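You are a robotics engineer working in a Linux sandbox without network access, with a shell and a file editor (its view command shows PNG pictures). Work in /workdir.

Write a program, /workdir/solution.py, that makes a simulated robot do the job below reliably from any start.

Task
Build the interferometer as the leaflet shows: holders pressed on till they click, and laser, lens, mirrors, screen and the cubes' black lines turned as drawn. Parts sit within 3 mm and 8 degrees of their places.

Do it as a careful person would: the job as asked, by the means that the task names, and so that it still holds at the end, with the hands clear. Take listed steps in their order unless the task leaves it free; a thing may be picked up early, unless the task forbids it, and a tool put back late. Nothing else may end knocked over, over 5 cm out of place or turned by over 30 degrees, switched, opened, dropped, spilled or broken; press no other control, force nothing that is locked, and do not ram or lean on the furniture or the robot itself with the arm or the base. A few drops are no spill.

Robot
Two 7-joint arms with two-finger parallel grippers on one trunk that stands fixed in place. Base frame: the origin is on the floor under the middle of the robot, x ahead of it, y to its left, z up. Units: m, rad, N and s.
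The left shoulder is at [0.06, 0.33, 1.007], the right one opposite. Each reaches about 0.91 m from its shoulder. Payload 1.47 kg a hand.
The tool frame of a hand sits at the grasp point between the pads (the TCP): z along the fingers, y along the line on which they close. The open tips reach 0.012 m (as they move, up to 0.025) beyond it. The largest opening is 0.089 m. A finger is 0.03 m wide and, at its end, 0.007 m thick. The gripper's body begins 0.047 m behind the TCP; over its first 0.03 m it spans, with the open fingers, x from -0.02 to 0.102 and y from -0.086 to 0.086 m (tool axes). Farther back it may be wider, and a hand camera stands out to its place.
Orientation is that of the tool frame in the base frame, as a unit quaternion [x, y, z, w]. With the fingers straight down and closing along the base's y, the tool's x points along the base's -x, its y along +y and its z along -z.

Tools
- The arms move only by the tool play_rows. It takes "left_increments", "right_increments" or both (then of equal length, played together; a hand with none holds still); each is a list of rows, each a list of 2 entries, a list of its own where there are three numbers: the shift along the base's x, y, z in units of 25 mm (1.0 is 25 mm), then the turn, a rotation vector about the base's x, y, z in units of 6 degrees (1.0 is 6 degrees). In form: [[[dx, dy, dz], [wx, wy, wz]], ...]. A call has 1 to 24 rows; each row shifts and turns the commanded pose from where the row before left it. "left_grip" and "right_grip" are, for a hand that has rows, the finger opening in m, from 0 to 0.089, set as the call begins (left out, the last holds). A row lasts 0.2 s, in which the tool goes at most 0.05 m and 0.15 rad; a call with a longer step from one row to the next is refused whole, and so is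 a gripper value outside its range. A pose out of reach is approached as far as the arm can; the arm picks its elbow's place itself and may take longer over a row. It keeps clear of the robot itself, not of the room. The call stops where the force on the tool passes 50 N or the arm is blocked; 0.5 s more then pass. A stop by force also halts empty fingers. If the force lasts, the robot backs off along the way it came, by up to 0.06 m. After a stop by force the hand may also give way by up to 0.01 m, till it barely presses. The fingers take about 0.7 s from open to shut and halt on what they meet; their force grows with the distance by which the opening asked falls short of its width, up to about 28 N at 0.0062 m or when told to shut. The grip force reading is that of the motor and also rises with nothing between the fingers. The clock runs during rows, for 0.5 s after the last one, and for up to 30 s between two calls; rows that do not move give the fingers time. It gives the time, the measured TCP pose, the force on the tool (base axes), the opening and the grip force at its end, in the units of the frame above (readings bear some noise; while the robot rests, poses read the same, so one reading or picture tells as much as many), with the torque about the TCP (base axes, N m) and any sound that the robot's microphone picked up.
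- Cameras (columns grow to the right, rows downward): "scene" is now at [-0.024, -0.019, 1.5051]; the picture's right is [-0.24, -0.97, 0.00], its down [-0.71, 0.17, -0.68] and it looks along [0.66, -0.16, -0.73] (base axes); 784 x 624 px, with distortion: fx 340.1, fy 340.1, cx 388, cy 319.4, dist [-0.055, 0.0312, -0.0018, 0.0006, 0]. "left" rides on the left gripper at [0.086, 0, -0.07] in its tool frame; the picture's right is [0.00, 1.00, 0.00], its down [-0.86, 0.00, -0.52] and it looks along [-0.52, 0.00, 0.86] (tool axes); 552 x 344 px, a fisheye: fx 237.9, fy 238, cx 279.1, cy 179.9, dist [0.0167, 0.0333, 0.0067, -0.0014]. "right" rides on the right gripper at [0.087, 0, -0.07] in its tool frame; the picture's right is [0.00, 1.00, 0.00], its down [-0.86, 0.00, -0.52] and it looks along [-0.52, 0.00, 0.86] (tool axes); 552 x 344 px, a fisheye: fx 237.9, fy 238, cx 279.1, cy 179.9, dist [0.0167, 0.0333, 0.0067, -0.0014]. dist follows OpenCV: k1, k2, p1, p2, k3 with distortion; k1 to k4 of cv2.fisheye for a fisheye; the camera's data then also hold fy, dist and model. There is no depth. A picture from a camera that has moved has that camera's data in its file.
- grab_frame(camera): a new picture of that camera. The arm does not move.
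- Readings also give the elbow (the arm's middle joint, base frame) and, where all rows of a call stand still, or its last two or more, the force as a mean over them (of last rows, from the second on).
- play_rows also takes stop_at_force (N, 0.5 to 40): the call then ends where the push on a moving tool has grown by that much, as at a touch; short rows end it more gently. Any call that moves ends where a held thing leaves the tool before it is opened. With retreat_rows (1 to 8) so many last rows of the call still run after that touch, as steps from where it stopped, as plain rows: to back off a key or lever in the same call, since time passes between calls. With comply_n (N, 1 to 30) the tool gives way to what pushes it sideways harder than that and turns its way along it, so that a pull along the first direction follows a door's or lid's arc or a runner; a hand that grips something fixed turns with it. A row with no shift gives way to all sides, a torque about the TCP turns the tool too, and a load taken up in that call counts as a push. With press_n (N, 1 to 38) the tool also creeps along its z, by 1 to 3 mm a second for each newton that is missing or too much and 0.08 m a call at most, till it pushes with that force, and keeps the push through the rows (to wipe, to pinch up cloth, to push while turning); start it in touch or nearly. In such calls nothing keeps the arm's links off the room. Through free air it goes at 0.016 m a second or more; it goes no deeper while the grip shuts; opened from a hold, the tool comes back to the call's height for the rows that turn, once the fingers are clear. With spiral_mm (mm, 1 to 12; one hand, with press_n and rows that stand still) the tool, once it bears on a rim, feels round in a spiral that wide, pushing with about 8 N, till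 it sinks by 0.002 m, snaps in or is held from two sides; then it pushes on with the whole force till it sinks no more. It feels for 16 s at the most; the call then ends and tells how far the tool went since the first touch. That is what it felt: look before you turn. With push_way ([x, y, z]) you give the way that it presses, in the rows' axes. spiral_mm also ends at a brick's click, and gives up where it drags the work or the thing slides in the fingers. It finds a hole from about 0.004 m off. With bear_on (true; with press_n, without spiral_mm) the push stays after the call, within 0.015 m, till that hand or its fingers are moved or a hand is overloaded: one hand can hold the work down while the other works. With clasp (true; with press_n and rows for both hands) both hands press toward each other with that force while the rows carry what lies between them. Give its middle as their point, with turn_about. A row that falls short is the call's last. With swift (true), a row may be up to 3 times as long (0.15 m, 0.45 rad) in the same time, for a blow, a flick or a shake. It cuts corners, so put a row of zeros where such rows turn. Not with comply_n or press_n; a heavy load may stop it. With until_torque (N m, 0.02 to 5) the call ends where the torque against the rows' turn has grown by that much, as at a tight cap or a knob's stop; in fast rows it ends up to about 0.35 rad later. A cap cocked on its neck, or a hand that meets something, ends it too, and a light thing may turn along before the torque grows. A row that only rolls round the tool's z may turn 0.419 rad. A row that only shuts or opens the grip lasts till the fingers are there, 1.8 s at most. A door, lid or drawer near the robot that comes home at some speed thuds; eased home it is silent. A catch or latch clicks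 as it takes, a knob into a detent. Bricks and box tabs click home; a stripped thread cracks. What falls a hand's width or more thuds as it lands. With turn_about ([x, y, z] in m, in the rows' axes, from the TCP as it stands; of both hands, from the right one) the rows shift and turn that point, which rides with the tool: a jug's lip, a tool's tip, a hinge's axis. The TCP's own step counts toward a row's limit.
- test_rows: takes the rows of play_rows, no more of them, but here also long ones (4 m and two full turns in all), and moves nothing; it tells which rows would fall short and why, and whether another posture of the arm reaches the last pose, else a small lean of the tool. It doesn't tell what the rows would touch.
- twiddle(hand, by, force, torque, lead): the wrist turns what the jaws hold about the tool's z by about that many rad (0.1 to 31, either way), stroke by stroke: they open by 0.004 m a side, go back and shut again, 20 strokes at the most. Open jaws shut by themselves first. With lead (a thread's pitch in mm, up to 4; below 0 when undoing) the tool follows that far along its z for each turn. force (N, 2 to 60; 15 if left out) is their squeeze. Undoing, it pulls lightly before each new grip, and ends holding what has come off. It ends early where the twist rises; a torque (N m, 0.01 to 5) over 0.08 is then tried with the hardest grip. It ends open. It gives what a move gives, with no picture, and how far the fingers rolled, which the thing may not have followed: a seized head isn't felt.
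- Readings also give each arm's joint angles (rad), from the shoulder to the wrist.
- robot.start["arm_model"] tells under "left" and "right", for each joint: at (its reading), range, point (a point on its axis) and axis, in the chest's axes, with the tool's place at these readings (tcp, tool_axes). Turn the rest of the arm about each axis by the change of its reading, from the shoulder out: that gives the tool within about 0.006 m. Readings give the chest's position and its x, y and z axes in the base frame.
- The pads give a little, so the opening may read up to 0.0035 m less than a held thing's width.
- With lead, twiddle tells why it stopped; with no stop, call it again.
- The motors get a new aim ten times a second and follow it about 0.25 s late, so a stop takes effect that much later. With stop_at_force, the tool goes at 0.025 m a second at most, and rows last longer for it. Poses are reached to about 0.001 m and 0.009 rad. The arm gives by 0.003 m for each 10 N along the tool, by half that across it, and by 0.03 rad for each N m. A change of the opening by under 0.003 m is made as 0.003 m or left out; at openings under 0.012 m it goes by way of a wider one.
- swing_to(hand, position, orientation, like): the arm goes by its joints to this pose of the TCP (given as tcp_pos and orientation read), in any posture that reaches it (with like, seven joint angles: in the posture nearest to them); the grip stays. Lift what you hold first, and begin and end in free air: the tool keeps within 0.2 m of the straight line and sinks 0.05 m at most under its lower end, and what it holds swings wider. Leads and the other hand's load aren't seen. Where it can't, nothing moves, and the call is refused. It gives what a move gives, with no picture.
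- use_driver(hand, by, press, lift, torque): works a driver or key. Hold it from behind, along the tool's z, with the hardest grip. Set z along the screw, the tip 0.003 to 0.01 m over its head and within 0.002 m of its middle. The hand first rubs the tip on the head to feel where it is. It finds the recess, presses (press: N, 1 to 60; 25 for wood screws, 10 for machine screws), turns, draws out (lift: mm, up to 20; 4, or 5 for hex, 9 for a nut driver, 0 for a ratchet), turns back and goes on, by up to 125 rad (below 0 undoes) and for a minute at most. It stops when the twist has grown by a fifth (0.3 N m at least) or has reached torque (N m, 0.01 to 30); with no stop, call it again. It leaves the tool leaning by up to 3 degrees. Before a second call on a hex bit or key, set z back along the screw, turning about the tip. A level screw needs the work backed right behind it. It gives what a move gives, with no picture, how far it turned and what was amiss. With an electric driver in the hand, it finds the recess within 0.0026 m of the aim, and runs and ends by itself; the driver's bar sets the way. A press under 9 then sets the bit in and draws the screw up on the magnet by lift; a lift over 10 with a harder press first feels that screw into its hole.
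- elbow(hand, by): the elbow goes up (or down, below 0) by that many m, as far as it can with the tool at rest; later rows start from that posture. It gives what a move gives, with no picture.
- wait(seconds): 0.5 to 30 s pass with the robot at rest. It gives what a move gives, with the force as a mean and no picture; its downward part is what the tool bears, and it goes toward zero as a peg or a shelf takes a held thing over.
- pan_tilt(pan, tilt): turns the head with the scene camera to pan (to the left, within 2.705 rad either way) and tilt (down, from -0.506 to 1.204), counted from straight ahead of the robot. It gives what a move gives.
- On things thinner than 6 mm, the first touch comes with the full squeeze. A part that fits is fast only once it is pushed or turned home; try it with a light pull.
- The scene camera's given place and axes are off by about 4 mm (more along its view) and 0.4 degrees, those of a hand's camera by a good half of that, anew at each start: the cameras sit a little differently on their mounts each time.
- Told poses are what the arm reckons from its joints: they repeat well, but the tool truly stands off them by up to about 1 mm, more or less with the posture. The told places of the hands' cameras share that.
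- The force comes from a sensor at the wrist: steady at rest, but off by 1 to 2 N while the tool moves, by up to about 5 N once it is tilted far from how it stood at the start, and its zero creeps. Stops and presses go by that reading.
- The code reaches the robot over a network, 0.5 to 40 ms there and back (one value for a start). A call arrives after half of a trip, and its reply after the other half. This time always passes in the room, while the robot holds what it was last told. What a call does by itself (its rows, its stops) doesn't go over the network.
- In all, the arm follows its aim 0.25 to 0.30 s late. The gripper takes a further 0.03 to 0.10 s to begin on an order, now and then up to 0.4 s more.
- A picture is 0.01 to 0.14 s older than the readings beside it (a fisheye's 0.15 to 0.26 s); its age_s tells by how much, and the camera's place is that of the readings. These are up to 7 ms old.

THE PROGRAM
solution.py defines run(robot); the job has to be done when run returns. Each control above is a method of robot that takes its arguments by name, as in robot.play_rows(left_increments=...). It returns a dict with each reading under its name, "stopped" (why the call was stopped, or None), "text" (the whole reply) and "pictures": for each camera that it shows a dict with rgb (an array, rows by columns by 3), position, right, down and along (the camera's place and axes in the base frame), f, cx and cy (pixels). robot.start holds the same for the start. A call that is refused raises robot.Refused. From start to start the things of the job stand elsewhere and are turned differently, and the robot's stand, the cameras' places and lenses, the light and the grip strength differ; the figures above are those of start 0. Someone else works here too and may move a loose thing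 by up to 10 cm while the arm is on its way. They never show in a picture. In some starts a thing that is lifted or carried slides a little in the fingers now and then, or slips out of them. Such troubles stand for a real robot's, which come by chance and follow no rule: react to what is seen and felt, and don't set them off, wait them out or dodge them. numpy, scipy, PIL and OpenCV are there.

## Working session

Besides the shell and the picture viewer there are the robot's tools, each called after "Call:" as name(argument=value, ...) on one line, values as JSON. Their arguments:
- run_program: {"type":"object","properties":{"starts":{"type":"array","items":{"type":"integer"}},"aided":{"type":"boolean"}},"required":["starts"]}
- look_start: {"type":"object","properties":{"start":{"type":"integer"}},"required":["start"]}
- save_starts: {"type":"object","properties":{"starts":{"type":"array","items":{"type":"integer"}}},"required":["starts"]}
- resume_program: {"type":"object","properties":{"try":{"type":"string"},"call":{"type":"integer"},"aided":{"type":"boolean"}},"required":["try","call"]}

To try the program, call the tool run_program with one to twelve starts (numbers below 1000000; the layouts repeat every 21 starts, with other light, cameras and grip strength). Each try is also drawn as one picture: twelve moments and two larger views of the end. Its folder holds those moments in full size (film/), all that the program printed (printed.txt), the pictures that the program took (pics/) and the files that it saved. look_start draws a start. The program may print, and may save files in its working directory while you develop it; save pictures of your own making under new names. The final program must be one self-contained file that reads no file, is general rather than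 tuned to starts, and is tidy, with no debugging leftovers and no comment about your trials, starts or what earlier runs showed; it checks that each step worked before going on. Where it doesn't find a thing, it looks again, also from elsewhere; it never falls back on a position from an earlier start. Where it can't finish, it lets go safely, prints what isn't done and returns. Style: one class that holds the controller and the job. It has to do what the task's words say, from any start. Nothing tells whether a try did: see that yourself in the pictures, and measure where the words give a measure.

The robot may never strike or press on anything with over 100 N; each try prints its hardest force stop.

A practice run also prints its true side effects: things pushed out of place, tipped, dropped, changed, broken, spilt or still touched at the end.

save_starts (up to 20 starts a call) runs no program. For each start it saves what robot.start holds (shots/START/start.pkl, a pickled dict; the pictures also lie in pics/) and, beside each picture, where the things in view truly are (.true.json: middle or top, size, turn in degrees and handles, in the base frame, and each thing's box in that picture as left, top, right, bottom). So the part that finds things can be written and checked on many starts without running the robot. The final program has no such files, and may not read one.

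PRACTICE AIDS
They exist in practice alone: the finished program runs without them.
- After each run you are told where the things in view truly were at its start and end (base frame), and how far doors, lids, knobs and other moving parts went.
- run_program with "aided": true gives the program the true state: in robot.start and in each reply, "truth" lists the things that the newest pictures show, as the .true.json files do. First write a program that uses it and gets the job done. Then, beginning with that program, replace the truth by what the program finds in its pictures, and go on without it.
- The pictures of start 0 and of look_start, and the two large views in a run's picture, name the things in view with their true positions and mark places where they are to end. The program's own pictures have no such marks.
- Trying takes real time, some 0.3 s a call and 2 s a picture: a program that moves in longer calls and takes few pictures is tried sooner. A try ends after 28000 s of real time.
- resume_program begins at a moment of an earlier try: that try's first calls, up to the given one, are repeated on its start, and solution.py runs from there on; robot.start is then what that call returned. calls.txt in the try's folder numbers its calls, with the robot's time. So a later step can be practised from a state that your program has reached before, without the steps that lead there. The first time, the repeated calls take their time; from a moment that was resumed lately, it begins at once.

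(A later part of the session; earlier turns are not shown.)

```bash
cd /workdir && sed -n 340,410p dev/p1.py; cat dev/p2b.py
```

```text
BOARD_SIZE = np.array([300, 229]) * MM
BOARD_THICKNESS = 17.3 * MM
BENCH_HEIGHT = 0.74
BEAMS = [('laser', 'near mirror'), ('near mirror', 'screen'), ('first cube', 'far mirror'),
         ('far mirror', 'second cube')]
BEAM_POINTS = np.array([(*point, 0) for start, end in BEAMS
                        for point in np.linspace(STUDS[start], STUDS[end], 25)]) * MM
GRID = lattice(np.arange(-162.5, 163, 25) * MM, np.arange(-125, 126, 25) * MM)
DOTS = GRID[(np.abs(GRID[:, :2]) < BOARD_SIZE / 2).all(1)]
NO_DOTS = GRID[(np.abs(GRID[:, :2]) > BOARD_SIZE / 2).any(1)]


# ---------------------------------------------------------------- the hand

WIDE_OPEN = 0.089
CAMERA = np.array([87, 0, -70]) * MM
BODY_BOXES = np.array([[(-22, -56, -77), (22, 56, -47)], [(-42, -60, -170), (42, 60, -77)],
                       [(68, -18, -100), (104, 18, -60)], [(42, -9, -130), (80, 9, -85)],
                       [(-45, -45, -290), (45, 45, -170)]]) * MM


def tip_length(opening):
    """How far the fingers reach past the TCP."""
    return np.interp(opening / MM, [20, 33, 58, 75, 89], [25, 24.5, 21, 16.5, 12]) * MM


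def finger_boxes(opening):
    """The fingers, from their tips up, as boxes (lowest and highest corner) in the tool frame."""
    gap, tip, boxes = opening / 2 / MM, tip_length(opening) / MM, []
    for start, end, thick in ((0, 6, 8), (6, 13, 10), (13, 26, 13), (26, 40, 17), (40, 50, 28),
                              (50, 60, 39), (60, 95, 50)):
        boxes.append([(-15, gap, tip - end), (15, gap + thick, tip - start)])
        boxes.append([(-15, -gap - thick, tip - end), (15, -gap, tip - start)])
    return np.array(boxes) * MM


def corners_of(boxes):
    """The corners of a box or of several, as rows."""
    return boxes[..., list(np.ndindex(2, 2, 2)), [0, 1, 2]].reshape(-1, 3)


def hand_boxes(opening):
    return np.vstack([finger_boxes(opening), BODY_BOXES])


def moved_planes(pose, planes):
    normals = planes[..., :3] @ pose[:3, :3].T
    return np.dstack([normals, planes[..., 3] + normals @ pose[:3, 3]])


# ---------------------------------------------------------------- pictures

LIKE = 0.27  # the least likeness at which a part counts as seen
UNMARKED = 0.15  # the marking that speaks neither for a pose nor against it


def bench_colour(image):
    """The table's colour in a picture, under any colour cast: the greenest of the dull colours."""
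    pixels = image[::2, ::2].reshape(-1, 3)
    red, green, blue = pixels.T
    dull = (green > 40) & (green < 1.7 * red) & (blue > 0.66 * green) & (blue < 1.05 * green)
    greenness = dull * green / (red + 1)
    return np.percentile(pixels[greenness >= 0.9 * np.percentile(greenness, 96)], 60, axis=0)


def make_view(picture, hand, opening, mount_error):
    """A hand camera picture, made ready for measuring."""
    told = pose_of(picture['position'])
    told[:3, :3] = Rotation.from_matrix(
        np.c_[picture['right'], picture['down'], picture['along']]).as_matrix()
    image = cv2.GaussianBlur(picture['rgb'].astype(np.float32), (0, 0), 0.7)


# ---------------------------------------------------------------- the arm

UPPER_ARM, FOREARM, FOREARM_SLANT = 0.2977, 0.3512, 12.75 * DEG
WRIST_BACK, WRIST_ASIDE, FULL_STRETCH = 0.2468, 0.076, 0.64
PAD_SPOTS = lattice(np.arange(-14, 15) * MM, np.r_[1:6, 6:17:2] * MM).T[:2]
LEANS = np.array([hand_pose(0 * Z, 0, lean * DEG) for lean in range(0, 360, 6)])


def posture(shoulder, hand):
    """With the elbow up: the wrist's distance from the shoulder, its bend and its roll."""
    fingers = hand[:3, 2]
    flange = hand[:3, 3] - WRIST_BACK * fingers - shoulder
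    forearm = unit(flange * [1, 1, 0])
    for _ in range(4):
        aside = unit(forearm - (forearm @ fingers) * fingers)
        wrist = flange - WRIST_ASIDE * aside
        stretch, line = norm(wrist), unit(wrist)
        dip = FOREARM_SLANT + np.arccos(min(
            (stretch ** 2 + FOREARM ** 2 - UPPER_ARM ** 2) / (2 * stretch * FOREARM), 1))
        forearm = np.cos(dip) * line + np.sin(dip) * unit(line[2] * line - Z)
    bend = np.arccos(forearm @ fingers) * np.sign(aside[:2] @ flange[:2])
    return stretch, bend, np.arctan2(aside @ hand[:3, 1], aside @ hand[:3, 0])


def strain(shoulder, hand):
    """How awkward a pose is for the arm: 0 is easy, infinite is out of the question."""
    stretch, bend, roll = posture(shoulder, hand)
    if stretch > FULL_STRETCH or bend < 10 * DEG or abs(roll) > 160 * DEG:
        return np.inf
    return (max(0, stretch - 0.620) / 0.01 + max(0, 28 - bend / DEG) / 6
            + (abs(roll) / np.pi) ** 2)


def clearance(hand, opening, points):
    """The least gap between the hand and some points, as it comes straight down to a pose."""
    points = points[(norm(points - hand[:3, 3]) < 0.3) & (points[:, 2] > hand[2, 3] - 0.045)]
    boxes = hand_boxes(opening)
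    local = put(inverse(hand), np.vstack([points - drop * Z for drop in (0, 0.012, 0.03, 0.055)]))
    local = local[(np.abs(local - [0.03, 0, -0.14]) < [0.09, 0.11, 0.18]).all(1)]
    beyond = np.abs(local[:, None] - boxes.mean(1)) - (boxes[:, 1] - boxes[:, 0]) / 2
    return norm(np.maximum(beyond, 0)).min(initial=1.0)


def by_cost(options, *tolls):
    """The options that can be afforded, the cheapest first, with some tolls added to their cost.

    A toll is a function of an option, and is only worked out where it matters.
    """
    queue = sorted((option.cost, i, 0) for i, option in enumerate(options))
    while queue and queue[0][0] < np.inf:
        cost, i, paid = heapq.heappop(queue)
        if paid < len(tolls):
            heapq.heappush(queue, (cost + tolls[paid](options[i]), i, paid + 1))
        else:
            yield changed(options[i], cost=cost)


def holds_at(hand, width, cost):
    """The holds with the hand at a pose in a part's frame: opening amply, or just enough."""
    return [Record(hand=hand, width=width, opening=width + play, cost=cost + more, stopover=None)
            for play, more in ((14 * MM, 0), (7 * MM, 3)) if width + play < WIDE_OPEN]


def grasps(model):
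    """The holds on a standing part, with the pads on its contact point."""
    holds = []
    for lean in np.arange(0, 46, 2.5) * DEG:
        past = (model.contact[2] - model.tips - 15 * MM * np.sin(lean)) / np.cos(lean)
        for heading, width in model.grips:
            hand = hand_pose(model.contact, heading, lean) @ pose_of((past - tip_length(width)) * Z)
            holds += holds_at(hand, width, lean / (8 * DEG))
    return holds


def pad_places(handle, hand, rests):
    """Shifts a hand at a part's handle so that the pads cover that, and nothing wider.

    rests tells for each pose of the part how far below the handle the fingers may reach. Gives
    poses of the hand in the part's frame, each with how far within the pads the handle then is:
    the best of all, the best with the fingers kept high, and that with them kept to either side.
    """
    (x, past), width = PAD_SPOTS, handle.width
    margins, low = np.minimum(15 * MM - np.abs(x), past) - 0.01 * np.abs(x), False
    for pose, depth in rests:
        aside, across, along = -(pose @ hand)[2, :3]
        reach = x * aside + past * along + 15 * MM * abs(aside)
        margins[reach + (width / 2 + 7 * MM) * abs(across) > min(depth, 17 * MM)] = 0
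        low |= reach > 5 * MM
    wider = put(inverse(hand), handle.wider)[..., None]
    margins[((np.abs(wider[:, 0] - x) < 17.5 * MM) & (wider[:, 2] < past + 2.5 * MM)).any(0)] = 0
    best = {np.argmax(margins * choice) for choice in (1, ~low, x > 9 * MM, x < -9 * MM)}
    return [(hand @ pose_of((x[i], 0, past[i] - tip_length(width))), margins[i])
            for i in best if margins[i] > 0]


def pinches(model, poses, floor_under, exact):
    """The holds with which the hand comes from above at each of some poses of a part."""
    holds, ups = [], np.array(poses)[:, 2]
    for handle in (handle for handle in model.handles if handle.exact or not exact):
        places = (poses @ handle.pose)[:, :3, 3]
        rests = list(zip(poses, places[:, 2] - floor_under(places) - 0.3 * MM))
        doubt = 30 * norm(handle.pose[:3, 3] - model.middle) + 2 * (not handle.exact)
        for hand in handle.pose @ LEANS:
            _, across, along, _ = (ups @ hand).T
            if along.max() < -0.4 and np.abs(across).max() < 0.72:
                cost = doubt + 6 * sum(1 + along + np.abs(across))
                for pose, margin in pad_places(handle, hand, rests):
                    holds += holds_at(pose, handle.width, cost + 6 * MM / margin)
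    return holds


def touches(part):
    """The holds, of no width, in which the tips of the shut fingers rest on top of a part."""
    spots = put(part.pose, part.kind.spots[part.kind.spots[:, 3:6] @ part.pose[2, :3] > 0.55, :3])
    spots = spots[spots[:, 2] > spots[:, 2].max() - 3 * MM]
    middle, holds = put(part.pose, part.kind.middle), []
    for spot in spread_out(spots[np.argsort(norm(spots - middle))], 0.015):
        for heading, lean, _ in lattice(range(0, 360, 15), range(-18, 67, 6)) * DEG:
            rim = 15 * MM * np.sign(lean) * X - tip_length(0) * Z
            hand = hand_pose(spot, heading, lean) @ pose_of(rim)
            holds.append(Record(hand=inverse(part.pose) @ hand, width=0, opening=MM,
                                cost=3 * abs(lean) + 50 * norm(spot - middle)))
    return holds


def one_of_each_turn(holds, field):
    """The holds, without those in which a pose is turned as in an earlier one."""
    turns = []
    for hold in holds:
        turn = getattr(hold, field)[:3, :3]
        if not any(np.allclose(turn, other) for other in turns):
            turns.append(turn)
            yield hold


def within_reach(shoulder, hand):
    """The pose, drawn toward the shoulder if it is too far out."""
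    inward = unit((shoulder - hand[:3, 3] + WRIST_BACK * hand[:3, 2]) * [1, 1, 0])
    return shifted(hand, 1.1 * max(0, posture(shoulder, hand)[0] - FULL_STRETCH) * inward)


def path_between(start, goal, shoulder, stride, sweep=0.13):
    """Poses in short steps from one to another, turning about z the way that the wrist allows."""
    ahead = np.arctan2(*((start + goal)[:3, 3] / 2 - shoulder)[1::-1])
    spin = wrap(heading_of(goal) - ahead) - wrap(heading_of(start) - ahead)
    tilt, shift = turn_of(upright(0 * Z, -spin) @ goal @ inverse(start)), (goal - start)[:3, 3]
    count = int(np.ceil(max(norm(shift) / stride, (np.hypot(spin, norm(tilt))
                                                   + abs(tilt[2])) / sweep, 1e-6)))
    return [upright(start[:3, 3] + share * shift, share * spin) @ pose_of(turn=share * tilt)
            @ shifted(start, -start[:3, 3]) for share in np.arange(1, count + 1) / count]


def row_between(start, goal):
    return [((goal - start)[:3, 3] / 0.025).round(6).tolist(),
            (turn_of(goal @ inverse(start)) / (6 * DEG)).round(6).tolist()]
```

```bash
cd /workdir && sed -n 1,460p dev/p3.py
```

```text
# ---------------------------------------------------------------- the job

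REST = [[0.0, 0.0, 0.0], [0.0, 0.0, 0.0]]
TRIES = 30  # at most, for one entry of the leaflet
MISSES = 15  # at most, without a good grip between them
STOPOVER_COST = 8
SIDES = 'left', 'right'
PARKING = {'left': (0.33, 0.48, 1.1), 'right': (0.45, -0.6, 1.05)}
HOME = {side: hand_pose((0.66, y, 1.05), 0, 20 * DEG) for side, y in zip(SIDES, (0.27, -0.27))}
OVERVIEW = [(-0.25, 0.02), (-0.03, -0.15), (0.28, -0.08), (0.24, 0.1)]  # in the board's frame


class Builder:
    """Drives the robot and builds the interferometer. A step that fails raises RuntimeError."""

    def __init__(self, robot):
        self.robot = robot
        self.reading = robot.start
        self.shoulders = {side: np.add(robot.start['arm_model'][side]['point'][1],
                                       robot.start['chest position']) for side in SIDES}
        self.side = 'left'
        self.aim = self.hand()
        self.tare = np.zeros(3)
        self.mount_errors = {side: np.eye(4) for side in SIDES}
        self.level = BENCH_HEIGHT
        self.board = self.bench = None
        self.leaflet = np.zeros((0, 3))
        self.parts, self.sockets, self.lost = [], [], []
        self.held = self.hold = self.grip = self.first_grip = None
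        self.misses = 0
        self.chance = np.random.default_rng(0)

    # ------------------------------------------------------------ moving

    @property
    def shoulder(self):
        return self.shoulders[self.side]

    def read(self, name):
        """A reading of the arm that is at work."""
        return np.array(self.reading[f'{self.side}_{name}'])

    def play(self, rows, opening=None, **options):
        options[f'{self.side}_increments'] = rows
        if opening:
            options[f'{self.side}_grip'] = float(min(opening, WIDE_OPEN))
        self.reading = self.robot.play_rows(**options)

    def hand(self):
        turn = Rotation.from_quat(self.read('orientation'))
        return pose_of(self.read('tcp_pos'), turn.as_rotvec())

    def force(self):
        return self.read('force') - self.tare

    def bearing(self, place):
        return np.arctan2(*(place - self.shoulder)[1::-1])

    def move(self, *goals, stride=0.04, opening=None, touch=None, rests=1):
        """Takes the hand through some poses. Tells whether it got there without a stop."""
        poses = [self.aim]
        for goal in goals:
            for pose in path_between(poses[-1], goal, self.shoulder, stride):
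                poses += path_between(poses[-1], within_reach(self.shoulder, pose), self.shoulder,
                                      0.048, 0.145)
            poses.append(poses[-1])
        poses = poses[:-1] + poses[-1:] * rests
        options = {'stop_at_force': touch} if touch else {}
        for first in range(0, len(poses) - 1, 24):
            batch = poses[first:first + 25]
            rows = list(map(row_between, batch, batch[1:]))
            self.play(rows, None if self.held else opening, **options)
            self.aim = batch[-1]
            if self.reading['stopped'] or not (is_near(self.aim, self.hand(), gap=0.015)
                                               or norm(self.force()) > 8):
                self.aim = self.hand()
                return False
        return True

    def go(self, *goals, **how):
        """A move through free air, which has to arrive."""
        if not self.move(*goals, **how):
            raise RuntimeError(self.reading['stopped'] or 'the arm fell short')
        error = inverse(self.aim) @ self.hand()
        share = 0.5 if norm(error[:3, 3]) < 2.5 * MM else 0.9
        self.aim = self.aim @ pose_of(share * error[:3, 3], share * turn_of(error))

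    def go_exactly(self, goal, tolerance=0.8 * MM, **how):
        for _ in range(3):
            error = inverse(goal) @ self.hand()
            if norm(error[:3, 3]) > tolerance or norm(turn_of(error)) > tolerance / 0.1:
                self.go(goal, **how)

    def set_fingers(self, opening):
        self.play([REST] * 3, opening)

    def others(self, part=None):
        return [other for other in self.parts if other is not part and other is not self.held]

    def raised(self, hand, lowest):
        """A pose over the hand's at which something, now at the height `lowest`, clears all."""
        tops = [part.pose[2, 3] + part.kind.height * max(0, part.pose[2, 2])
                for part in self.others()]
        return shifted(hand, max(0, max(tops + [self.level + 0.085]) + 0.015 - lowest) * Z)

    def lowest(self, hand):
        """The lowest height of the hand at a pose, with what it holds."""
        points = corners_of(hand_boxes(0.03))
        if self.held:
            points = np.vstack([points, put(self.grip, self.held.kind.corners)])
        return put(hand, points)[:, 2].min()

    def clear(self, hand):
        """A pose over the hand's at which the hand and what it holds are above all things."""
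        return self.raised(hand, self.lowest(hand))

    def swing_home(self):
        """Swings the arm to a pose high over the table, with its elbow up."""
        home = HOME[self.side]
        self.reading = self.robot.swing_to(
            hand=self.side, position=home[:3, 3].tolist(), like=[0, 0, 0, 1.6, 0, 1.3, 0],
            orientation=Rotation.from_matrix(home[:3, :3]).as_quat().tolist())
        self.aim = self.hand()

    def unwind(self):
        """Gets the arm out of a twisted posture, well above the table."""
        height = HOME[self.side][2, 3]
        self.move(shifted(self.aim, (height - self.aim[2, 3]) * Z), stride=0.025)
        if self.hand()[2, 3] > height - 0.05:
            self.swing_home()

    def use_arm(self, side):
        """Has an arm at work over the table, and the other one parked beside the robot."""
        if side != self.side:
            place, roll = PARKING[self.side], heading_of(self.aim) - self.bearing(self.aim[:3, 3])
            self.move(self.clear(self.aim), hand_pose(place, self.bearing(place) + roll))
            self.side = side
            self.aim = self.hand()
            self.swing_home()

    def travel(self, goal, **how):
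        """Up, across and down to a pose. A hand that leans far straightens up for the way."""
        if not self.held and np.abs(self.read('joint angles'))[[2, 4]].max() > 80 * DEG:
            self.unwind()
        ends = [self.aim, goal]
        way = [self.clear(end) for end in ends]
        if max(end[2, 2] for end in ends) > -np.cos(47 * DEG):
            way[1:1] = [self.clear(hand_pose(end[:3, 3], heading_of(end))) for end in way]
        way = [pose for pose in way if not any(np.allclose(pose, end, atol=MM) for end in ends)]
        self.go(*way, goal, rests=3, **how)
        self.tare = self.read('force')

    def ease(self):
        """Takes the push off the hand, which stays where it is."""
        for _ in range(3):
            if norm(self.force()) > 3:
                self.move(self.hand(), stride=0.006)

    # ------------------------------------------------------------ looking

    def look(self):
        """A view from where the hand is. It also follows the board, where that shows."""
        picture = self.robot.grab_frame(camera=self.side)['pictures'][self.side]
        view = make_view(picture, self.hand(), self.read('width'), self.mount_errors[self.side])
        top, view.board, yaws = self.level + BOARD_THICKNESS, None, np.arange(-180, 180, 2.5) * DEG
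        if self.board is not None:
            view.board = fit_board(view, upright((*self.board[:2, 3], top), yaw_of(self.board)))
            yaws = yaws[np.abs(wrap(yaws - yaw_of(self.board))) < 45 * DEG]
        if view.board is None:
            view.board = fit_board(view, search_board(view, top, yaws), (9 * MM, 7 * MM, 5 * MM))
        if view.board is not None:
            self.set_board(view.board)
        return view

    def set_board(self, board):
        for part in self.parts:
            if part.step:
                part.pose = board @ inverse(self.board) @ part.pose
        self.board = board

    def look_at(self, place, distance=0.27, swing=0.0, slant=False):
        """A view of a place from above or aslant, with the hand turned by `swing` from ahead."""
        def stand(back, lean):
            hand = hand_pose(place + back * inward, heading, lean * DEG)
            return Record(hand=self.clear(hand @ pose_of(-CAMERA - distance * sight)),
                          cost=30 * back + lean / 100)

        def trouble(option):
            return (min(strain(self.shoulder, option.hand), 99)
                    + 99 * (clearance(option.hand, WIDE_OPEN, self.leaflet) < 0.03))

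        sight = unit(np.array([-0.6, 0, 0.8] if slant else [-0.3, 0, 0.95]))
        inward, heading = unit((self.shoulder - place) * [1, 1, 0]), self.bearing(place) + swing
        stands = [stand(back, lean) for back in np.arange(0, 0.4, 0.02)
                  for lean in range(0 if slant else 10, 46, 5)]
        self.travel(next(by_cost(stands, trouble)).hand, opening=WIDE_OPEN)
        return self.look()

    def look_around(self, place):
        """Close views of a place, aslant from three sides and from above."""
        side = np.sign(wrap(heading_of(self.aim) - self.bearing(place))) or 1
        offset = self.chance.uniform(-25, 25)
        return [self.look_at(place, 0.19, (side * swing + offset) * DEG, slant)
                for swing, slant in ((115, True), (50, False), (0, True), (-115, True))]

    def on_board(self, x, y, z=0.0):
        return put(self.board, np.array([x, y, z]))

    def find_board(self):
        """Finds the board from high above. Gives the view that shows it."""
        for aside in (0, 0.17, -0.15):
            self.travel(shifted(HOME[self.side], aside * Y), opening=WIDE_OPEN)
            view = self.look()
            if view.board is not None:
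                return view
        raise RuntimeError('the board was not found')

    def calibrate(self):
        """Measures how the camera sits on the hand, by the board's dots and a touch of its top."""
        self.use_arm('right')
        views = [self.find_board()]
        board = upright(self.board[:3, 3], yaw_of(self.board))
        for swing in (-100, 100, 0):
            hand = hand_pose(put(board, np.array([0, -0.05, 0.16])),
                             yaw_of(board) + (90 + swing) * DEG)
            self.go(hand, rests=3)
            views.append(self.look())
        if any(view.board is None or norm((view.board - board)[:3, 3]) > 0.015 for view in views):
            raise RuntimeError('the views of the board disagree')
        seen = fit_mount(views, board)[1][2, 3]
        top = shifted(hand, (seen + tip_length(0.02) - hand[2, 3]) * Z)
        self.go(shifted(top, 0.01 * Z), opening=0.02)
        missed = self.move(shifted(top, -0.012 * Z), stride=0.002, touch=3)
        felt = self.hand()[2, 3] - tip_length(0.02)
        self.go(shifted(hand, -0.04 * Z), opening=WIDE_OPEN, rests=3)
        if missed or self.look().board is None or norm((self.board - board)[:3, 3]) > 0.015:
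            raise RuntimeError('the board was not felt where it was seen')
        self.mount_errors['right'], self.board = fit_mount(views, board, felt)
        self.level = self.board[2, 3] - BOARD_THICKNESS
        for view in views:
            view.pose = view.told @ self.mount_errors['right']
        return views

    def is_on_board(self, points, margin=0.0):
        return (np.abs(put(inverse(self.board), points)[..., :2]) < BOARD_SIZE / 2 + margin).all(-1)

    def bench_margin(self, place):
        """How far a place is within the table's edge."""
        return cv2.pointPolygonTest(self.bench, tuple(map(float, place[:2])), True)

    def floor_under(self, points):
        """The height of the table, the board or a rack's plate under some points."""
        floor = BOARD_THICKNESS * self.is_on_board(points)
        for socket in self.sockets:
            local = (points - socket.pose[:3, 3]) @ socket.pose[:3, :2]
            on_plate = (np.abs(local) < -socket.kind.corners[0, :2]).all(-1)
            floor = np.maximum(floor, RACK_FLOOR * on_plate)
        return self.level + floor

    def loose(self, model):
        return [part for part in self.parts if part.kind is model and not part.step]

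    def missing(self, model):
        return (sum(step.kind is model for step in STEPS)
                - sum(part.kind is model for part in self.parts))

    def search(self, model, views):
        """Adds what the views show of a kind's missing parts, standing beside the board."""
        mirrors = np.array([part.pose[:2, 3] for part in self.loose(MIRROR)])

        def allowed(place):
            if model is SCREEN and len(mirrors) and norm(mirrors - place[:2]).min() > 0.13:
                return False
            return self.bench_margin(place) > 0.008 and not self.is_on_board(place)

        floor = self.level + (RACK_FLOOR if model in RACKED else 0)
        self.parts += search_parts(model, views, floor, self.parts, allowed)[:self.missing(model)]

    def survey(self, views):
        """Looks over the table around the board, and from further sides while parts are missing."""
        for swing in (0, 70 * DEG, -70 * DEG):
            views = views + [self.look_at(self.on_board(*spot), swing=swing) for spot in OVERVIEW]
            if self.bench is None:
                self.bench = bench_outline(views, self.level)
                self.leaflet = leaflet_points(views, self.board, self.level)
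            for model in KINDS:
                if self.missing(model):
                    self.search(model, views)
            if not any(self.missing(model) for model in KINDS):
                break
        self.sockets = [self.socket_of(part) for part in self.parts if part.kind in RACKED]

    def socket_of(self, part):
        """The socket in which a part stands. The racks lie about the same way as the board."""
        yaw = yaw_of(self.board) + wrap(yaw_of(part.pose) - yaw_of(self.board), 90 * DEG)
        return Record(kind=SOCKETS[part.kind.name], pose=upright(part.pose[:3, 3], yaw))

    def lose(self, part):
        """Notes that a part has to be looked for."""
        self.parts = [other for other in self.parts if other is not part]
        self.lost.insert(0, part)

    def free_sockets(self, model):
        """The poses in the racks that would take a kind of part and are empty."""
        return [socket.pose for socket in self.sockets if socket.kind is SOCKETS.get(model.name)
                and not any(norm((p.pose - socket.pose)[:3, 3]) < 0.01 for p in self.others())]

    def can_rest(self, model, pose):
        """Whether a part at a pose is borne by something, and not sunk into the table or board."""
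        points = put(pose, model.edges[:, :3])
        heights = points[:, 2] - self.floor_under(points)
        gaps = KDTree(points_of(self.others() + self.sockets)).query(points)[0]
        return np.mean(heights < -6 * MM) < 0.2 and min(heights.min(), gaps.min()) < 8 * MM

    def match_anyhow(self, model, guesses, views, place, radius):
        """The score and pose of the best match near a place: at some guesses, or lying anyhow."""
        def rated(pose):
            return credit(model, pose, views, things) * (1 + self.can_rest(model, pose)) / 2, pose

        things, bench = self.others() + self.sockets, self.bench_spots(0.01, 0)
        cloud = colour_clouds([masked(view, bench, self.others()) for view in views], model.colour,
                              self.level)
        cloud = cloud[norm((cloud - place)[:, :2]) < radius]
        cloud = cloud[KDTree(self.leaflet).query(cloud)[0] > 0.02]
        guesses = [pose for pose in guesses if norm((put(pose, model.middle) - place)[:2]) < radius]
        best = best_of(rated(locate(model, guess, views, self.others(), 0.01, 180)[1])
                       for guess in guesses)
        for middle in sorted(spread_out(cloud, 0.04), key=lambda point: norm(point - place))[:16]:
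            near = cloud[norm(cloud - middle) < 0.04]
            best = best_of([best, rated(locate_anyhow(
                model, near, self.floor_under(near).min(), views, things, self.chance))])
            if best[0] > 2 * LIKE:
                break
        return best

    def examine(self, model, guesses, place):
        """Looks for a part around a place, and again from close by if it lies off the middle."""
        for radius in (0.16, 0.04):
            score, pose = self.match_anyhow(model, guesses, self.look_around(place), place, radius)
            if score < 0.7 * LIKE or norm((put(pose, model.middle) - place)[:2]) < 0.03:
                break
            guesses, place = [pose], put(pose, model.middle)
        return score, pose

    def bench_spots(self, gap, margin):
        spots = lattice(np.arange(0.38, 1.06, gap), np.arange(-0.85, 0.35, gap)) + self.level * Z
        return spots[[self.bench_margin(spot) > margin for spot in spots]]

    def find(self, step):
        """Looks for a part that has gone: where it was last seen, then all over the table.

        Now and then, after several misses, it looks on past a match, which may be a false one.
        """
        model, best = step.kind, (LIKE, None)
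        lost = [part for part in self.lost if part.kind is model]
        guesses = [part.pose for part in lost] + [self.drawn(step)] + self.free_sockets(model)
        places = [np.array([*middle_of(part)[:2], self.level + 0.02]) for part in lost]
        if not self.loose(model):
            nearest = (places or [self.board[:3, 3]])[0]
            spots = np.array(sorted(self.bench_spots(0.04, 0.06), key=lambda s: norm(s - nearest)))
            places += spread_out(spots, 0.17)[len(places[:1]):]
        for place in places:
            best = best_of([best, self.examine(model, guesses, place)])
            if best[0] > (2.2 if self.misses % 5 == 4 else 1.3) * LIKE:
                break
        if best[1] is not None:
            self.parts.append(loose_part(model, best[1]))
            found = min(lost, key=lambda part: norm((part.pose - best[1])[:2, 3]), default=None)
            self.lost = [part for part in self.lost if part is not found]
        elif not self.loose(model):
            self.misses += 3

    # ------------------------------------------------------------ planning

    def stack(self, stud):
        """What has been built on a stud, from the holder up."""
        return sorted((part for part in self.parts if part.step and part.step.stud == stud),
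                      key=lambda part: part.pose[2, 3])

    def undone(self):
        return [step for step in STEPS if not any(part.step is step for part in self.parts)]

    def drawn(self, step, spin=0.0):
        """The pose that the leaflet gives to a step's part, turned on by `spin`."""
        height = sum(below.kind.seat for below in STEPS[:STEPS.index(step)]
                     if below.stud == step.stud)
        place = self.on_board(*np.multiply(STUDS[step.stud], MM)) + height * Z
        return upright(place, yaw_of(self.board) + step.turn + spin)

    def obstacles(self, part):
        """Points on all that the hand must keep clear of while it handles a part."""
        rim = np.linspace(-1, 1, 61)[:, None, None] * np.array([X, X, Y, Y]) + [Y, -Y, X, -X]
        edge = put(self.board, rim.reshape(-1, 3) * [*BOARD_SIZE / 2, 0]) - 4 * MM * Z
        racks = points_of(self.sockets)
        racks = racks[racks[:, 2] > self.level + RACK_FLOOR + 3 * MM]
        parts = [changed(other, pose=self.drawn(other.step)) if other.step else other
                 for other in self.others(part)]
        return np.vstack([self.leaflet, edge, racks, points_of(parts)])

    def effort(self, pose, hold, points):
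        """How hard it is to have a part at a pose with a hold, and to open the fingers there."""
        hand = pose @ hold.hand
        effort = max(strain(self.shoulder, h) for h in (hand, self.raised(hand, pose[2, 3])))
        if effort == np.inf:
            return effort
        corners = corners_of(hand_boxes(hold.opening))
        heights = put(hand, corners)[:, 2] - self.floor_under(put(hand, corners))
        if (heights < np.where(corners[:, 2] < -0.03, 5 * MM, -MM)).any():
            return np.inf
        own = norm((points - pose[:3, 3])[:, :2]) < 0.033
        own &= (points[:, 2] < pose[2, 3] + 0.032) & self.is_seated(pose)
        least = 2 * MM / (1 + self.misses)
        if clearance(hand, hold.width, points[own]) < 0.4 * least:
            return np.inf
        gap = clearance(hand, hold.opening, points[~own])
        return np.inf if gap < least else effort + (max(0, 12 * MM - gap) / (4 * MM)) ** 2

    def is_seated(self, pose):
        """Whether a part at a pose stands in a rack or on another part."""
        return is_standing(pose) and pose[2, 3] > self.level + 3 * MM

    def best_spin(self, step, hold, points):
        """Of the turns that look as drawn, the one that is easiest to reach, after its effort."""
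        return min((self.effort(self.drawn(step, spin), hold, points), spin)
                   for spin in np.linspace(0, 2 * np.pi, step.kind.ways or 12, endpoint=False))

    def easiest(self, holds, start, points, *tolls):
        """Holds on a part at a pose, the easiest first. After a miss, chance has a say in that."""
        return by_cost(holds, lambda hold: self.chance.uniform(0, self.misses),
                       lambda hold: self.effort(start, hold, points), *tolls)

    def shortlist(self, holds, start, points, count=16):
        return list(islice(one_of_each_turn(self.easiest(holds, start, points), 'hand'), count))

    def plan_fit(self, step, start, points):
        """The best hold with which a part goes straight to its place, or None."""
        holds = []
        if is_standing(start):
            holds = grasps(step.kind)
        elif step.kind in POSTS:
            holds = pinches(step.kind, (start, self.drawn(step)), self.floor_under, exact=True)
        return next(self.easiest(holds, start, points,
                                 lambda hold: self.best_spin(step, hold, points)[0]), None)

    def free_spots(self, points):
        """Places with room around them, off the table's edge and in easy reach, the best first."""
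        spots = self.bench_spots(0.02, 0.04)
        spots = spots[~self.is_on_board(spots, 0.04)]
        room = KDTree(points[:, :2]).query(spots[:, :2])[0]
        reach = np.maximum(*(norm((spots - self.shoulders[side])[:, :2])
                             for side in ('right', self.side)))
        margins = [self.bench_margin(spot) for spot in spots]
        merit = (np.minimum(room, 0.09) + (room > 0.05) + 0.5 * np.minimum(margins, 0.12)
                 + (reach < 0.76) - 0.3 * np.abs(reach - 0.52))
        return spread_out(spots[np.argsort(-merit)], 0.08)[:4]

    def resting_places(self, step, points):
        """For each way that a step's part can rest, the poses in which it may be set down."""
```

```bash
cd /workdir && sed -n 461,920p dev/p3.py
```

```text
        model, spots = step.kind, self.free_spots(points)
        for rest in model.rests:
            places = [shifted(rest, spot - put(rest, model.height / 2 * Z) * [1, 1, 0])
                      for spot in spots]
            if model in POSTS and is_standing(rest):
                sockets = sorted(self.free_sockets(model),
                                 key=lambda pose: norm(pose[:3, 3] - self.shoulder))
                places = [self.drawn(step)] + sockets[:3]
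            yield [pose for place in places for angle in range(0, 360, 30)
                   for pose in [turned(place, put(place, model.height / 2 * Z), angle * DEG * Z)]]

    def stopovers(self, holds, goals, points):
        """For each goal in reach, the best of some holds, with that goal as its stopover."""
        plans = [next(by_cost([changed(hold, stopover=goal) for hold in holds],
                              lambda hold: self.effort(hold.stopover, hold, points)), None)
                 for goal in goals]
        return list(filter(None, plans))

    def plan(self, step, start, points, most=3):
        """The first hold on a part's best way to its place, with so many stopovers at most."""
        @cache
        def moves(rest):
            holds = pinches(step.kind, (start, goals[rest][0]), self.floor_under,
                            exact=rest == 0 or most < 3)
            return self.stopovers(self.shortlist(holds, start, points), goals[rest], points)

        def whole_way(hold):
            onward = self.plan(step, hold.stopover, points, stops - 1)
            return onward and changed(hold, cost=hold.cost + STOPOVER_COST + onward.cost)

        best = self.plan_fit(step, start, points)
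        for stops in range(1, most + 1):
            if not best or best.cost > (stops + 0.2) * 1.5 * STOPOVER_COST:
                goals = list(self.resting_places(step, points))
                rests = range(len(goals) if stops > 1 or step.kind in POSTS else 1)
                firsts = one_of_each_turn(by_cost(sum(map(moves, rests), [])), 'stopover')
                ways = islice(filter(None, map(whole_way, firsts)), 12 // stops ** 2)
                best = next(by_cost(list(filter(None, [best, *ways]))), None)
        return best

    def remoteness(self, hold):
        """A toll on stopovers that are far from the right arm."""
        return 100 * max(0, norm((hold.stopover[:3, 3] - self.shoulders['right'])[:2]) - 0.66)

    def plan_pass(self, part, points):
        """The best hold by which to lay a part, much as it lies now, on a free spot, or None."""
        foot = np.array([*middle_of(part)[:2], points_of([part])[:, 2].min()])
        goals = [turned(shifted(part.pose, spot - foot), spot, angle * DEG * Z)
                 for spot in self.free_spots(points) for angle in range(0, 360, 30)]
        holds = pinches(part.kind, [part.pose], self.floor_under, exact=False)
        holds = self.shortlist(holds, part.pose, points)
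        return next(by_cost(self.stopovers(holds, goals, points), self.remoteness), None)

    def plan_drag(self, part, points):
        """The best hold by which to drag a part to where it is easier to take, or None."""
        def is_free(shift):
            moved = own + shift
            return (around.query(moved)[0].min() > gap and self.bench_margin(moved.mean(0)) > margin
                    and (moved[:, 2] - self.floor_under(moved)).min() > sunk)

        def trouble(hold):
            goal = hold.stopover
            holds = pinches(part.kind, [goal], self.floor_under, exact=False)
            best = next(self.easiest(holds, goal, points), Record(cost=25))
            return best.cost + 30 * norm((goal - part.pose)[:3, 3])

        own, around = points_of([part]), KDTree(points)
        gap = min(around.query(own)[0].min() - MM, 4 * MM)
        sunk = min((own[:, 2] - self.floor_under(own)).min(), 0) - 2 * MM
        margin = min(self.bench_margin(own.mean(0)), 0.05)
        goals = []
        for angle in np.arange(0, 360, 22.5) * DEG + yaw_of(self.board):
            shifts = np.arange(1, 29)[:, None] * put(upright(0 * Z, angle), 2.5 * MM * X)
            way = list(takewhile(is_free, shifts))
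            goals += [shifted(part.pose, shift) for shift in way[7::10]]
        holds = self.shortlist(touches(part), part.pose, points, 30)
        return next(by_cost(self.stopovers(holds, goals, points), self.remoteness, trouble), None)

    def plans(self, step, part):
        """The ways to get on with a part, as an arm and a hold or None, the better ones first.

        A part that cannot be taken where it lies, or that keeps eluding the fingers, is passed
        over by the left hand or dragged.
        """
        points, left = self.obstacles(part), copy(self)
        left.side = 'left'
        if self.misses % 5 != 3 or self.is_seated(part.pose):
            yield 'right', self.plan(step, settled(part), points)
        if not self.is_seated(part.pose):
            yield 'left', left.plan_pass(part, points)
            yield 'right', self.plan_drag(part, points)
            yield 'left', left.plan_drag(part, points)
        yield 'right', self.misses > 3 and self.plan_pass(part, points)

    def choose(self, step):
        """The part for a step, its arm and its hold: one on the board, else the farthest ready."""
        def rank(part):
            place, points = middle_of(part), self.obstacles(part)
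            ready = is_standing(part.pose) and self.plan_fit(step, settled(part), points)
            return not self.is_on_board(place), not ready, -norm((place - self.shoulder)[:2])

        self.use_arm('right')
        if self.missing(step.kind):
            self.find(step)
        for part in sorted(self.loose(step.kind), key=rank):
            for side, hold in self.plans(step, part):
                if hold:
                    return part, side, hold
        for part in self.loose(step.kind):
            self.lose(part)
        raise RuntimeError('none was found that can be taken')

    # ------------------------------------------------------------ handling

    def above(self, part, hand):
        """The pose over a grasp in which the fingers just clear the part."""
        tips = put(hand, corners_of(finger_boxes(self.hold.width)))[:, 2].min()
        return shifted(hand, (points_of([part])[:, 2].max() + 0.018 - tips) * Z)

    def approach(self, step):
        """Chooses a part for a step and a hold, brings the open hand over it and measures it."""
        for _ in range(4):
            part, side, self.hold = self.choose(step)
            model, start, board = step.kind, settled(part), self.board
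            self.use_arm(side)
            self.travel(self.above(part, start @ self.hold.hand), opening=self.hold.opening)
            view, guesses, spread = changed(self.look(), colour_weight=0.6), [part.pose], RESTING
            if side == 'left' or showing(model, start, aimed(view, [], start[:3, 3]))[2] < 0.3:
                return part
            if model is MIRROR and is_standing(start):
                guesses = spun(model, start, (0, 180))
            if model is MOUNT and is_standing(start):
                spread = (6, 6, 0.5, 2, 0.5, 8)
            score, pose = best_of(locate(model, guess, [view], self.others(part), 0.008, 10, spread)
                                  for guess in guesses)
            if score < LIKE:
                break
            part.pose = pose
            if model is HOLDER and abs(start[2, 2]) > 0.99:
                part.pose = shifted(start, (pose - start)[:3, 3])
            if is_near(start, settled(part)) and is_near(board, self.board, gap=0.01):
                return part
        self.lose(part)
        raise RuntimeError('it is not where it was')

    def is_gripping(self):
        return -4 * MM < self.read('width') - self.hold.width < 2.5 * MM

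    def take(self, part):
        """Grips a part that lies under the open hand. The pads centre it and turn it square."""
        hand = settled(part) @ self.hold.hand
        self.go_exactly(self.above(part, hand), 2 * MM)
        if self.move(hand, stride=0.005, touch=6):
            self.go_exactly(hand, 1.2 * MM)
        if norm((self.hand() - hand)[:3, 3]) > 3.5 * MM:
            self.lose(part)
            raise RuntimeError('the fingers met something')
        grip = inverse(self.hand()) @ part.pose
        self.set_fingers(self.hold.width - 0.01)
        if not self.is_gripping():
            self.set_fingers(max(self.hold.opening, self.read('width') + 0.008))
            self.lose(part)
            raise RuntimeError('the grip is not as wide as the part')
        pads = grip @ self.hold.hand @ pose_of(0.012 * Z)
        grip = turned(grip, pads[:3, 3], np.cross(pads[:3, 1], Y))
        self.grip = self.first_grip = shifted(grip, -pads[1, 3] * Y)
        self.held, self.misses = part, 0

    def drag(self, part):
        """Draws a part along the table under the fingertips."""
        hand = part.pose @ self.hold.hand
        shift = (self.hold.stopover - part.pose)[:3, 3] * [1, 1, 0]
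        self.go_exactly(self.above(part, hand), 2 * MM)
        self.lose(part)
        if self.move(shifted(hand, -6 * MM * Z), stride=0.003, touch=3):
            raise RuntimeError('it was not felt')
        self.bear_down(4 * MM)
        self.move(shifted(self.aim, shift), stride=0.005, touch=15)
        self.ease()
        self.go(shifted(self.aim, 0.03 * Z), stride=0.012)
        self.misses += 1

    def measure_grip(self, view):
        """Measures how the held part sits between the fingers."""
        model, taken = self.held.kind, view.hand @ self.first_grip
        view = aimed(view, self.others(), put(taken, model.contact))
        self.held.pose = locate_held(model, taken, self.hold.width, view, 0.3 if self.misses else 1)
        self.grip = inverse(view.hand) @ self.held.pose

    def hand_for(self, pose, height=0.0):
        """The hand's pose that has the held part at some height over a pose."""
        return shifted(pose, height * Z) @ inverse(self.grip)

    def hover(self, pose):
        """Brings the held part over a pose and measures it there. Gives the view."""
        self.travel(self.hand_for(pose, self.held.kind.sink + 0.035), stride=0.03)
        if not self.is_gripping():
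            raise RuntimeError('it has slipped out')
        view = self.look()
        self.measure_grip(view)
        return view

    def seat(self, step, spin):
        """The pose in which a step's part goes onto what stands on its stud."""
        goal, below = self.drawn(step, spin), self.stack(step.stud)
        if len(below) < 2:
            return goal
        post = below[-1]
        place = put(post.pose, post.kind.seat * Z)
        return upright((*place[:2], goal[2, 3]), yaw_of(goal) + self.askew(post))

    def askew(self, part):
        """How far a part is turned from the way that its step has it."""
        return wrap(yaw_of(part.pose) - yaw_of(self.drawn(part.step)), 2 * np.pi / part.kind.ways)

    def sees_seat(self, step, view):
        """Whether a view shows what is to bear the held part. It notes a post that has turned."""
        below = self.stack(step.stud)
        if not below:
            return view.board is not None
        base = below[-1]
        things = self.others(base) + [self.held]
        score, pose = locate(base.kind, base.pose, [view], things, 0.002, 30, SEATED)
        if score > 1.5 * LIKE and base.kind.ways and not is_near(base.pose, pose, 3 * DEG):
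            base.pose = pose
        return view.board is not None or score > 1.5 * LIKE

    def carry(self, step):
        """Brings the held part over its place and measures both. Gives the spin to put it in at."""
        for attempt in range(4):
            effort, spin = self.best_spin(step, self.hold, self.obstacles(self.held))
            if effort == np.inf:
                raise RuntimeError('it cannot be put in as it is held')
            seat = self.seat(step, spin)
            if not self.sees_seat(step, self.hover(seat)) and not attempt:
                self.find_board()
            elif is_near(seat, self.seat(step, spin)):
                return spin
        raise RuntimeError('it keeps moving')

    def short_of(self, pose):
        """How far the held part is above a pose."""
        if not self.is_gripping():
            raise RuntimeError('it has slipped out')
        return (self.hand() - self.hand_for(pose))[2, 3]

    def touch_down(self, pose):
        """Lowers the held part to a pose, or a little past it. Tells whether it met something."""
        return not self.move(self.hand_for(pose, -8 * MM), stride=0.005, touch=4)

    def bear_down(self, by):
        """Pushes the held part down by a step. Tells whether the arm went on unstopped.

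        The arm gives under load and would push outward, so the step leans toward the shoulder
        and follows the sideways force.
        """
        down = -Z - 0.3 * unit((self.aim[:3, 3] - self.shoulder) * [1, 1, 0])
        push = by * down + 0.15 * MM * self.force() * [1, 1, 0]
        return self.move(shifted(self.aim, push), stride=0.004)

    def is_fast(self, pose):
        """Whether the held part is down at a pose and withstands a light pull there."""
        self.ease()
        return self.short_of(pose) < 4 * MM and not self.move(
            shifted(self.hand(), 0.015 * Z), stride=0.003, touch=7)

    def click_on(self, pose):
        """Presses the held holder onto the stud at a pose. Tells whether it clicked, or is fast."""
        self.touch_down(pose)
        unstopped = True
        while 'snap' not in self.reading['text']:
            if not unstopped or self.force()[2] > 43 or self.short_of(pose) < -0.018:
                return self.is_fast(pose)
            unstopped = self.bear_down(7 * MM if self.force()[2] < 25 else 4 * MM)
        return True

    def sink_in(self, pose):
        """Lowers the held part into its seat, pushing where it catches. Tells whether it is in."""
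        slack = max(0.5 * self.held.kind.sink, 3 * MM)
        touched = self.touch_down(pose)
        for _ in range(6):
            short = self.short_of(pose)
            if short < 2 * MM or self.force()[2] > 12 or not self.bear_down(5 * MM):
                break
            if self.short_of(pose) < short - 2 * MM and self.force()[2] < 4:
                self.touch_down(pose)
        if not touched or self.short_of(pose) > slack:
            self.ease()
            self.measure_grip(self.look())
        return abs(self.short_of(pose)) < slack

    def insert(self, pose):
        """Puts the held part in at a pose, trying a little to each side where it will not go."""
        push = self.click_on if self.held.kind is HOLDER else self.sink_in
        for side in put(upright(0 * Z, heading_of(self.aim)), np.array([0 * X, X, -X, Y, -Y])):
            goal = shifted(pose, 2.5 * MM * side)
            self.go_exactly(self.hand_for(goal, self.held.kind.sink + 0.004), stride=0.01)
            if push(goal):
                return
            self.ease()
        raise RuntimeError('it does not go home')

    def centre(self, step, spin):
        """Turns the seated part as drawn, and moves it off the walls of its seat.

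        A part that touches a wall springs back when it is let go, and may stay leaning. A mirror
        is drawn forward a little, which rights its mount: that is heavy at the back.
        """
        pose = upright(self.seat(step, spin)[:3, 3], yaw_of(self.drawn(step, spin)))
        if step.kind is MIRROR:
            pose = self.drawn(step, spin) @ pose_of(-2 * MM * Y)
        goal = self.hand_for(pose, self.short_of(pose))
        for _ in range(6):
            self.go(goal, stride=0.006, rests=3)
            error, push = (self.hand() - goal)[:3, 3], self.force() * [1, 1, 0]
            if norm(push) > 1:
                goal = shifted(goal, error + 0.8 * MM * unit(push))
            elif abs(error @ pose[:3, 1]) < 0.45 * MM:
                break

    def release(self, pose):
        """Lets go of the part that rests at a pose, and draws back."""
        part = self.held
        self.ease()
        self.set_fingers(self.hold.opening)
        self.held, part.pose = None, pose
        self.go(self.above(part, self.aim), stride=0.012, rests=3)

    def set_down(self, step, pose):
        """Sets the held part down, on the table or in a socket, to take it anew."""
        part, board = self.held, self.board
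        self.hover(pose)
        if not is_near(board, self.board, gap=0.01):
            raise RuntimeError('the board has moved')
        if self.is_on_board(pose[:3, 3]):
            pose = upright(self.drawn(step)[:3, 3], yaw_of(pose))
        if self.is_seated(pose):
            self.insert(pose)
        else:
            self.go_exactly(self.hand_for(pose, 0.012))
            self.move(self.hand_for(pose, -0.02), stride=0.004, touch=3)
        self.release(pose)
        self.lose(part)

    def put_away(self, step):
        """Sets the held part down: standing or lying if it can be, else just as it hangs."""
        points, plans = self.obstacles(self.held), []
        for goals in self.resting_places(step, points):
            plans += [changed(plan, cost=plan.cost + 5 * (not is_standing(goals[0])))
                      for plan in self.stopovers([self.hold], goals, points)]
        plan = next(by_cost(plans, lambda plan: self.chance.uniform(0, 2 * self.misses)), None)
        if plan and self.misses < 5:
            return self.set_down(step, plan.stopover)
        spot = self.chance.choice(self.free_spots(points)[:3])
        hand = hand_pose(spot, self.bearing(spot), 15 * DEG)
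        return self.set_down(step, shifted(hand, (spot[2] - self.lowest(hand)) * Z) @ self.grip)

    def check(self, part, step, views):
        """Books a part if it sits as drawn, by the views or else by a closer look all round."""
        spin, top = yaw_of(part.pose) - yaw_of(self.drawn(step)), pose_of(step.kind.height * Z)
        spin -= wrap(spin, 2 * np.pi / step.kind.ways)
        for closer in (False, True):
            if closer:
                views = self.look_around(put(part.pose, step.kind.middle))
            goal = self.drawn(step, spin)
            score, pose = locate_seated(step.kind, goal, views, self.others(part))
            if score > LIKE and is_near(goal @ top, pose @ top, 5 * DEG):
                part.pose, part.step = pose, step
                return True
        part.pose, part.step = pose, None
        if score < 1.8 * LIKE:
            self.lose(part)
        return False

    def build(self, step):
        """Does an entry of the leaflet, or moves its part on toward that."""
        if not self.held:
            part = self.approach(step)
            if not self.hold.width:
                return self.drag(part)
            self.take(part)
            if self.hold.stopover is not None:
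                return self.set_down(step, self.hold.stopover)
        elif self.misses > 1:
            return self.put_away(step)
        part, spin = self.held, self.carry(step)
        self.insert(self.seat(step, spin))
        if step.kind is HOLDER:
            part.step = step
            return self.release(self.drawn(step, spin))
        self.centre(step, spin)
        self.release(self.drawn(step, spin))
        if not self.check(part, step, [self.look()]):
            raise RuntimeError('it does not sit as drawn')

    def inspect(self):
        """Looks at the top part on each stud. What doesn't sit as drawn is to be done again."""
        views = [self.look_at(self.on_board(x, y, 0.06), 0.19)
                 for x, y in ((-0.07, -0.075), (0.075, -0.06), (0.1, 0.04))]
        for stud in STUDS:
            part = self.stack(stud)[-1]
            nearest = sorted(views, key=lambda view: norm((view.pose - part.pose)[:3, 3]))
            self.check(part, part.step, nearest[:2])

    def recover(self):
        """Gets the hand clear after a mishap."""
        self.ease()
        self.misses += 1
        if self.held and not self.is_gripping():
            self.held.pose = self.hand() @ self.grip
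            self.lose(self.held)
            self.held = None
        self.move(self.clear(self.aim), stride=0.012)

    def attempt(self, what, action, *arguments):
        """Does something. Where that goes wrong, it says so, recovers and gives None."""
        try:
            return action(*arguments)
        except (RuntimeError, self.robot.Refused) as trouble:
            print(f'{what}: {trouble}')
            self.recover()
            return None

    def assemble(self):
        """Works through the leaflet in its order, till all is done or one entry keeps failing.

        An entry that gives trouble waits for the others in its picture, which makes room.
        """
        tries = [0] * len(STEPS)
        while self.undone() and max(tries) < TRIES and self.misses < MISSES:
            if not self.held:
                step = min(self.undone(), key=lambda s: (s.picture, tries[STEPS.index(s)] // 4))
            tries[STEPS.index(step)] += 1
            self.attempt(name_of(step), self.build, step)
            if not self.undone():
                self.attempt('the last look', self.inspect)
        for _ in range(3):
            if self.held:
                self.attempt('letting go', self.put_away, step)

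    def prepare(self):
        """Finds the board and the parts. Tells whether there are any."""
        self.survey(self.calibrate())
        return bool(self.parts)

    def run(self):
        if any(self.attempt('the first look', self.prepare) for _ in range(6)):
            self.assemble()
        self.move(shifted(self.clear(self.aim), 0.05 * Z))
        for step in self.undone():
            print('not done:', name_of(step))


def name_of(step):
    return f'the {step.kind.name} for the {step.stud}'


def run(robot):
    Builder(robot).run()
```

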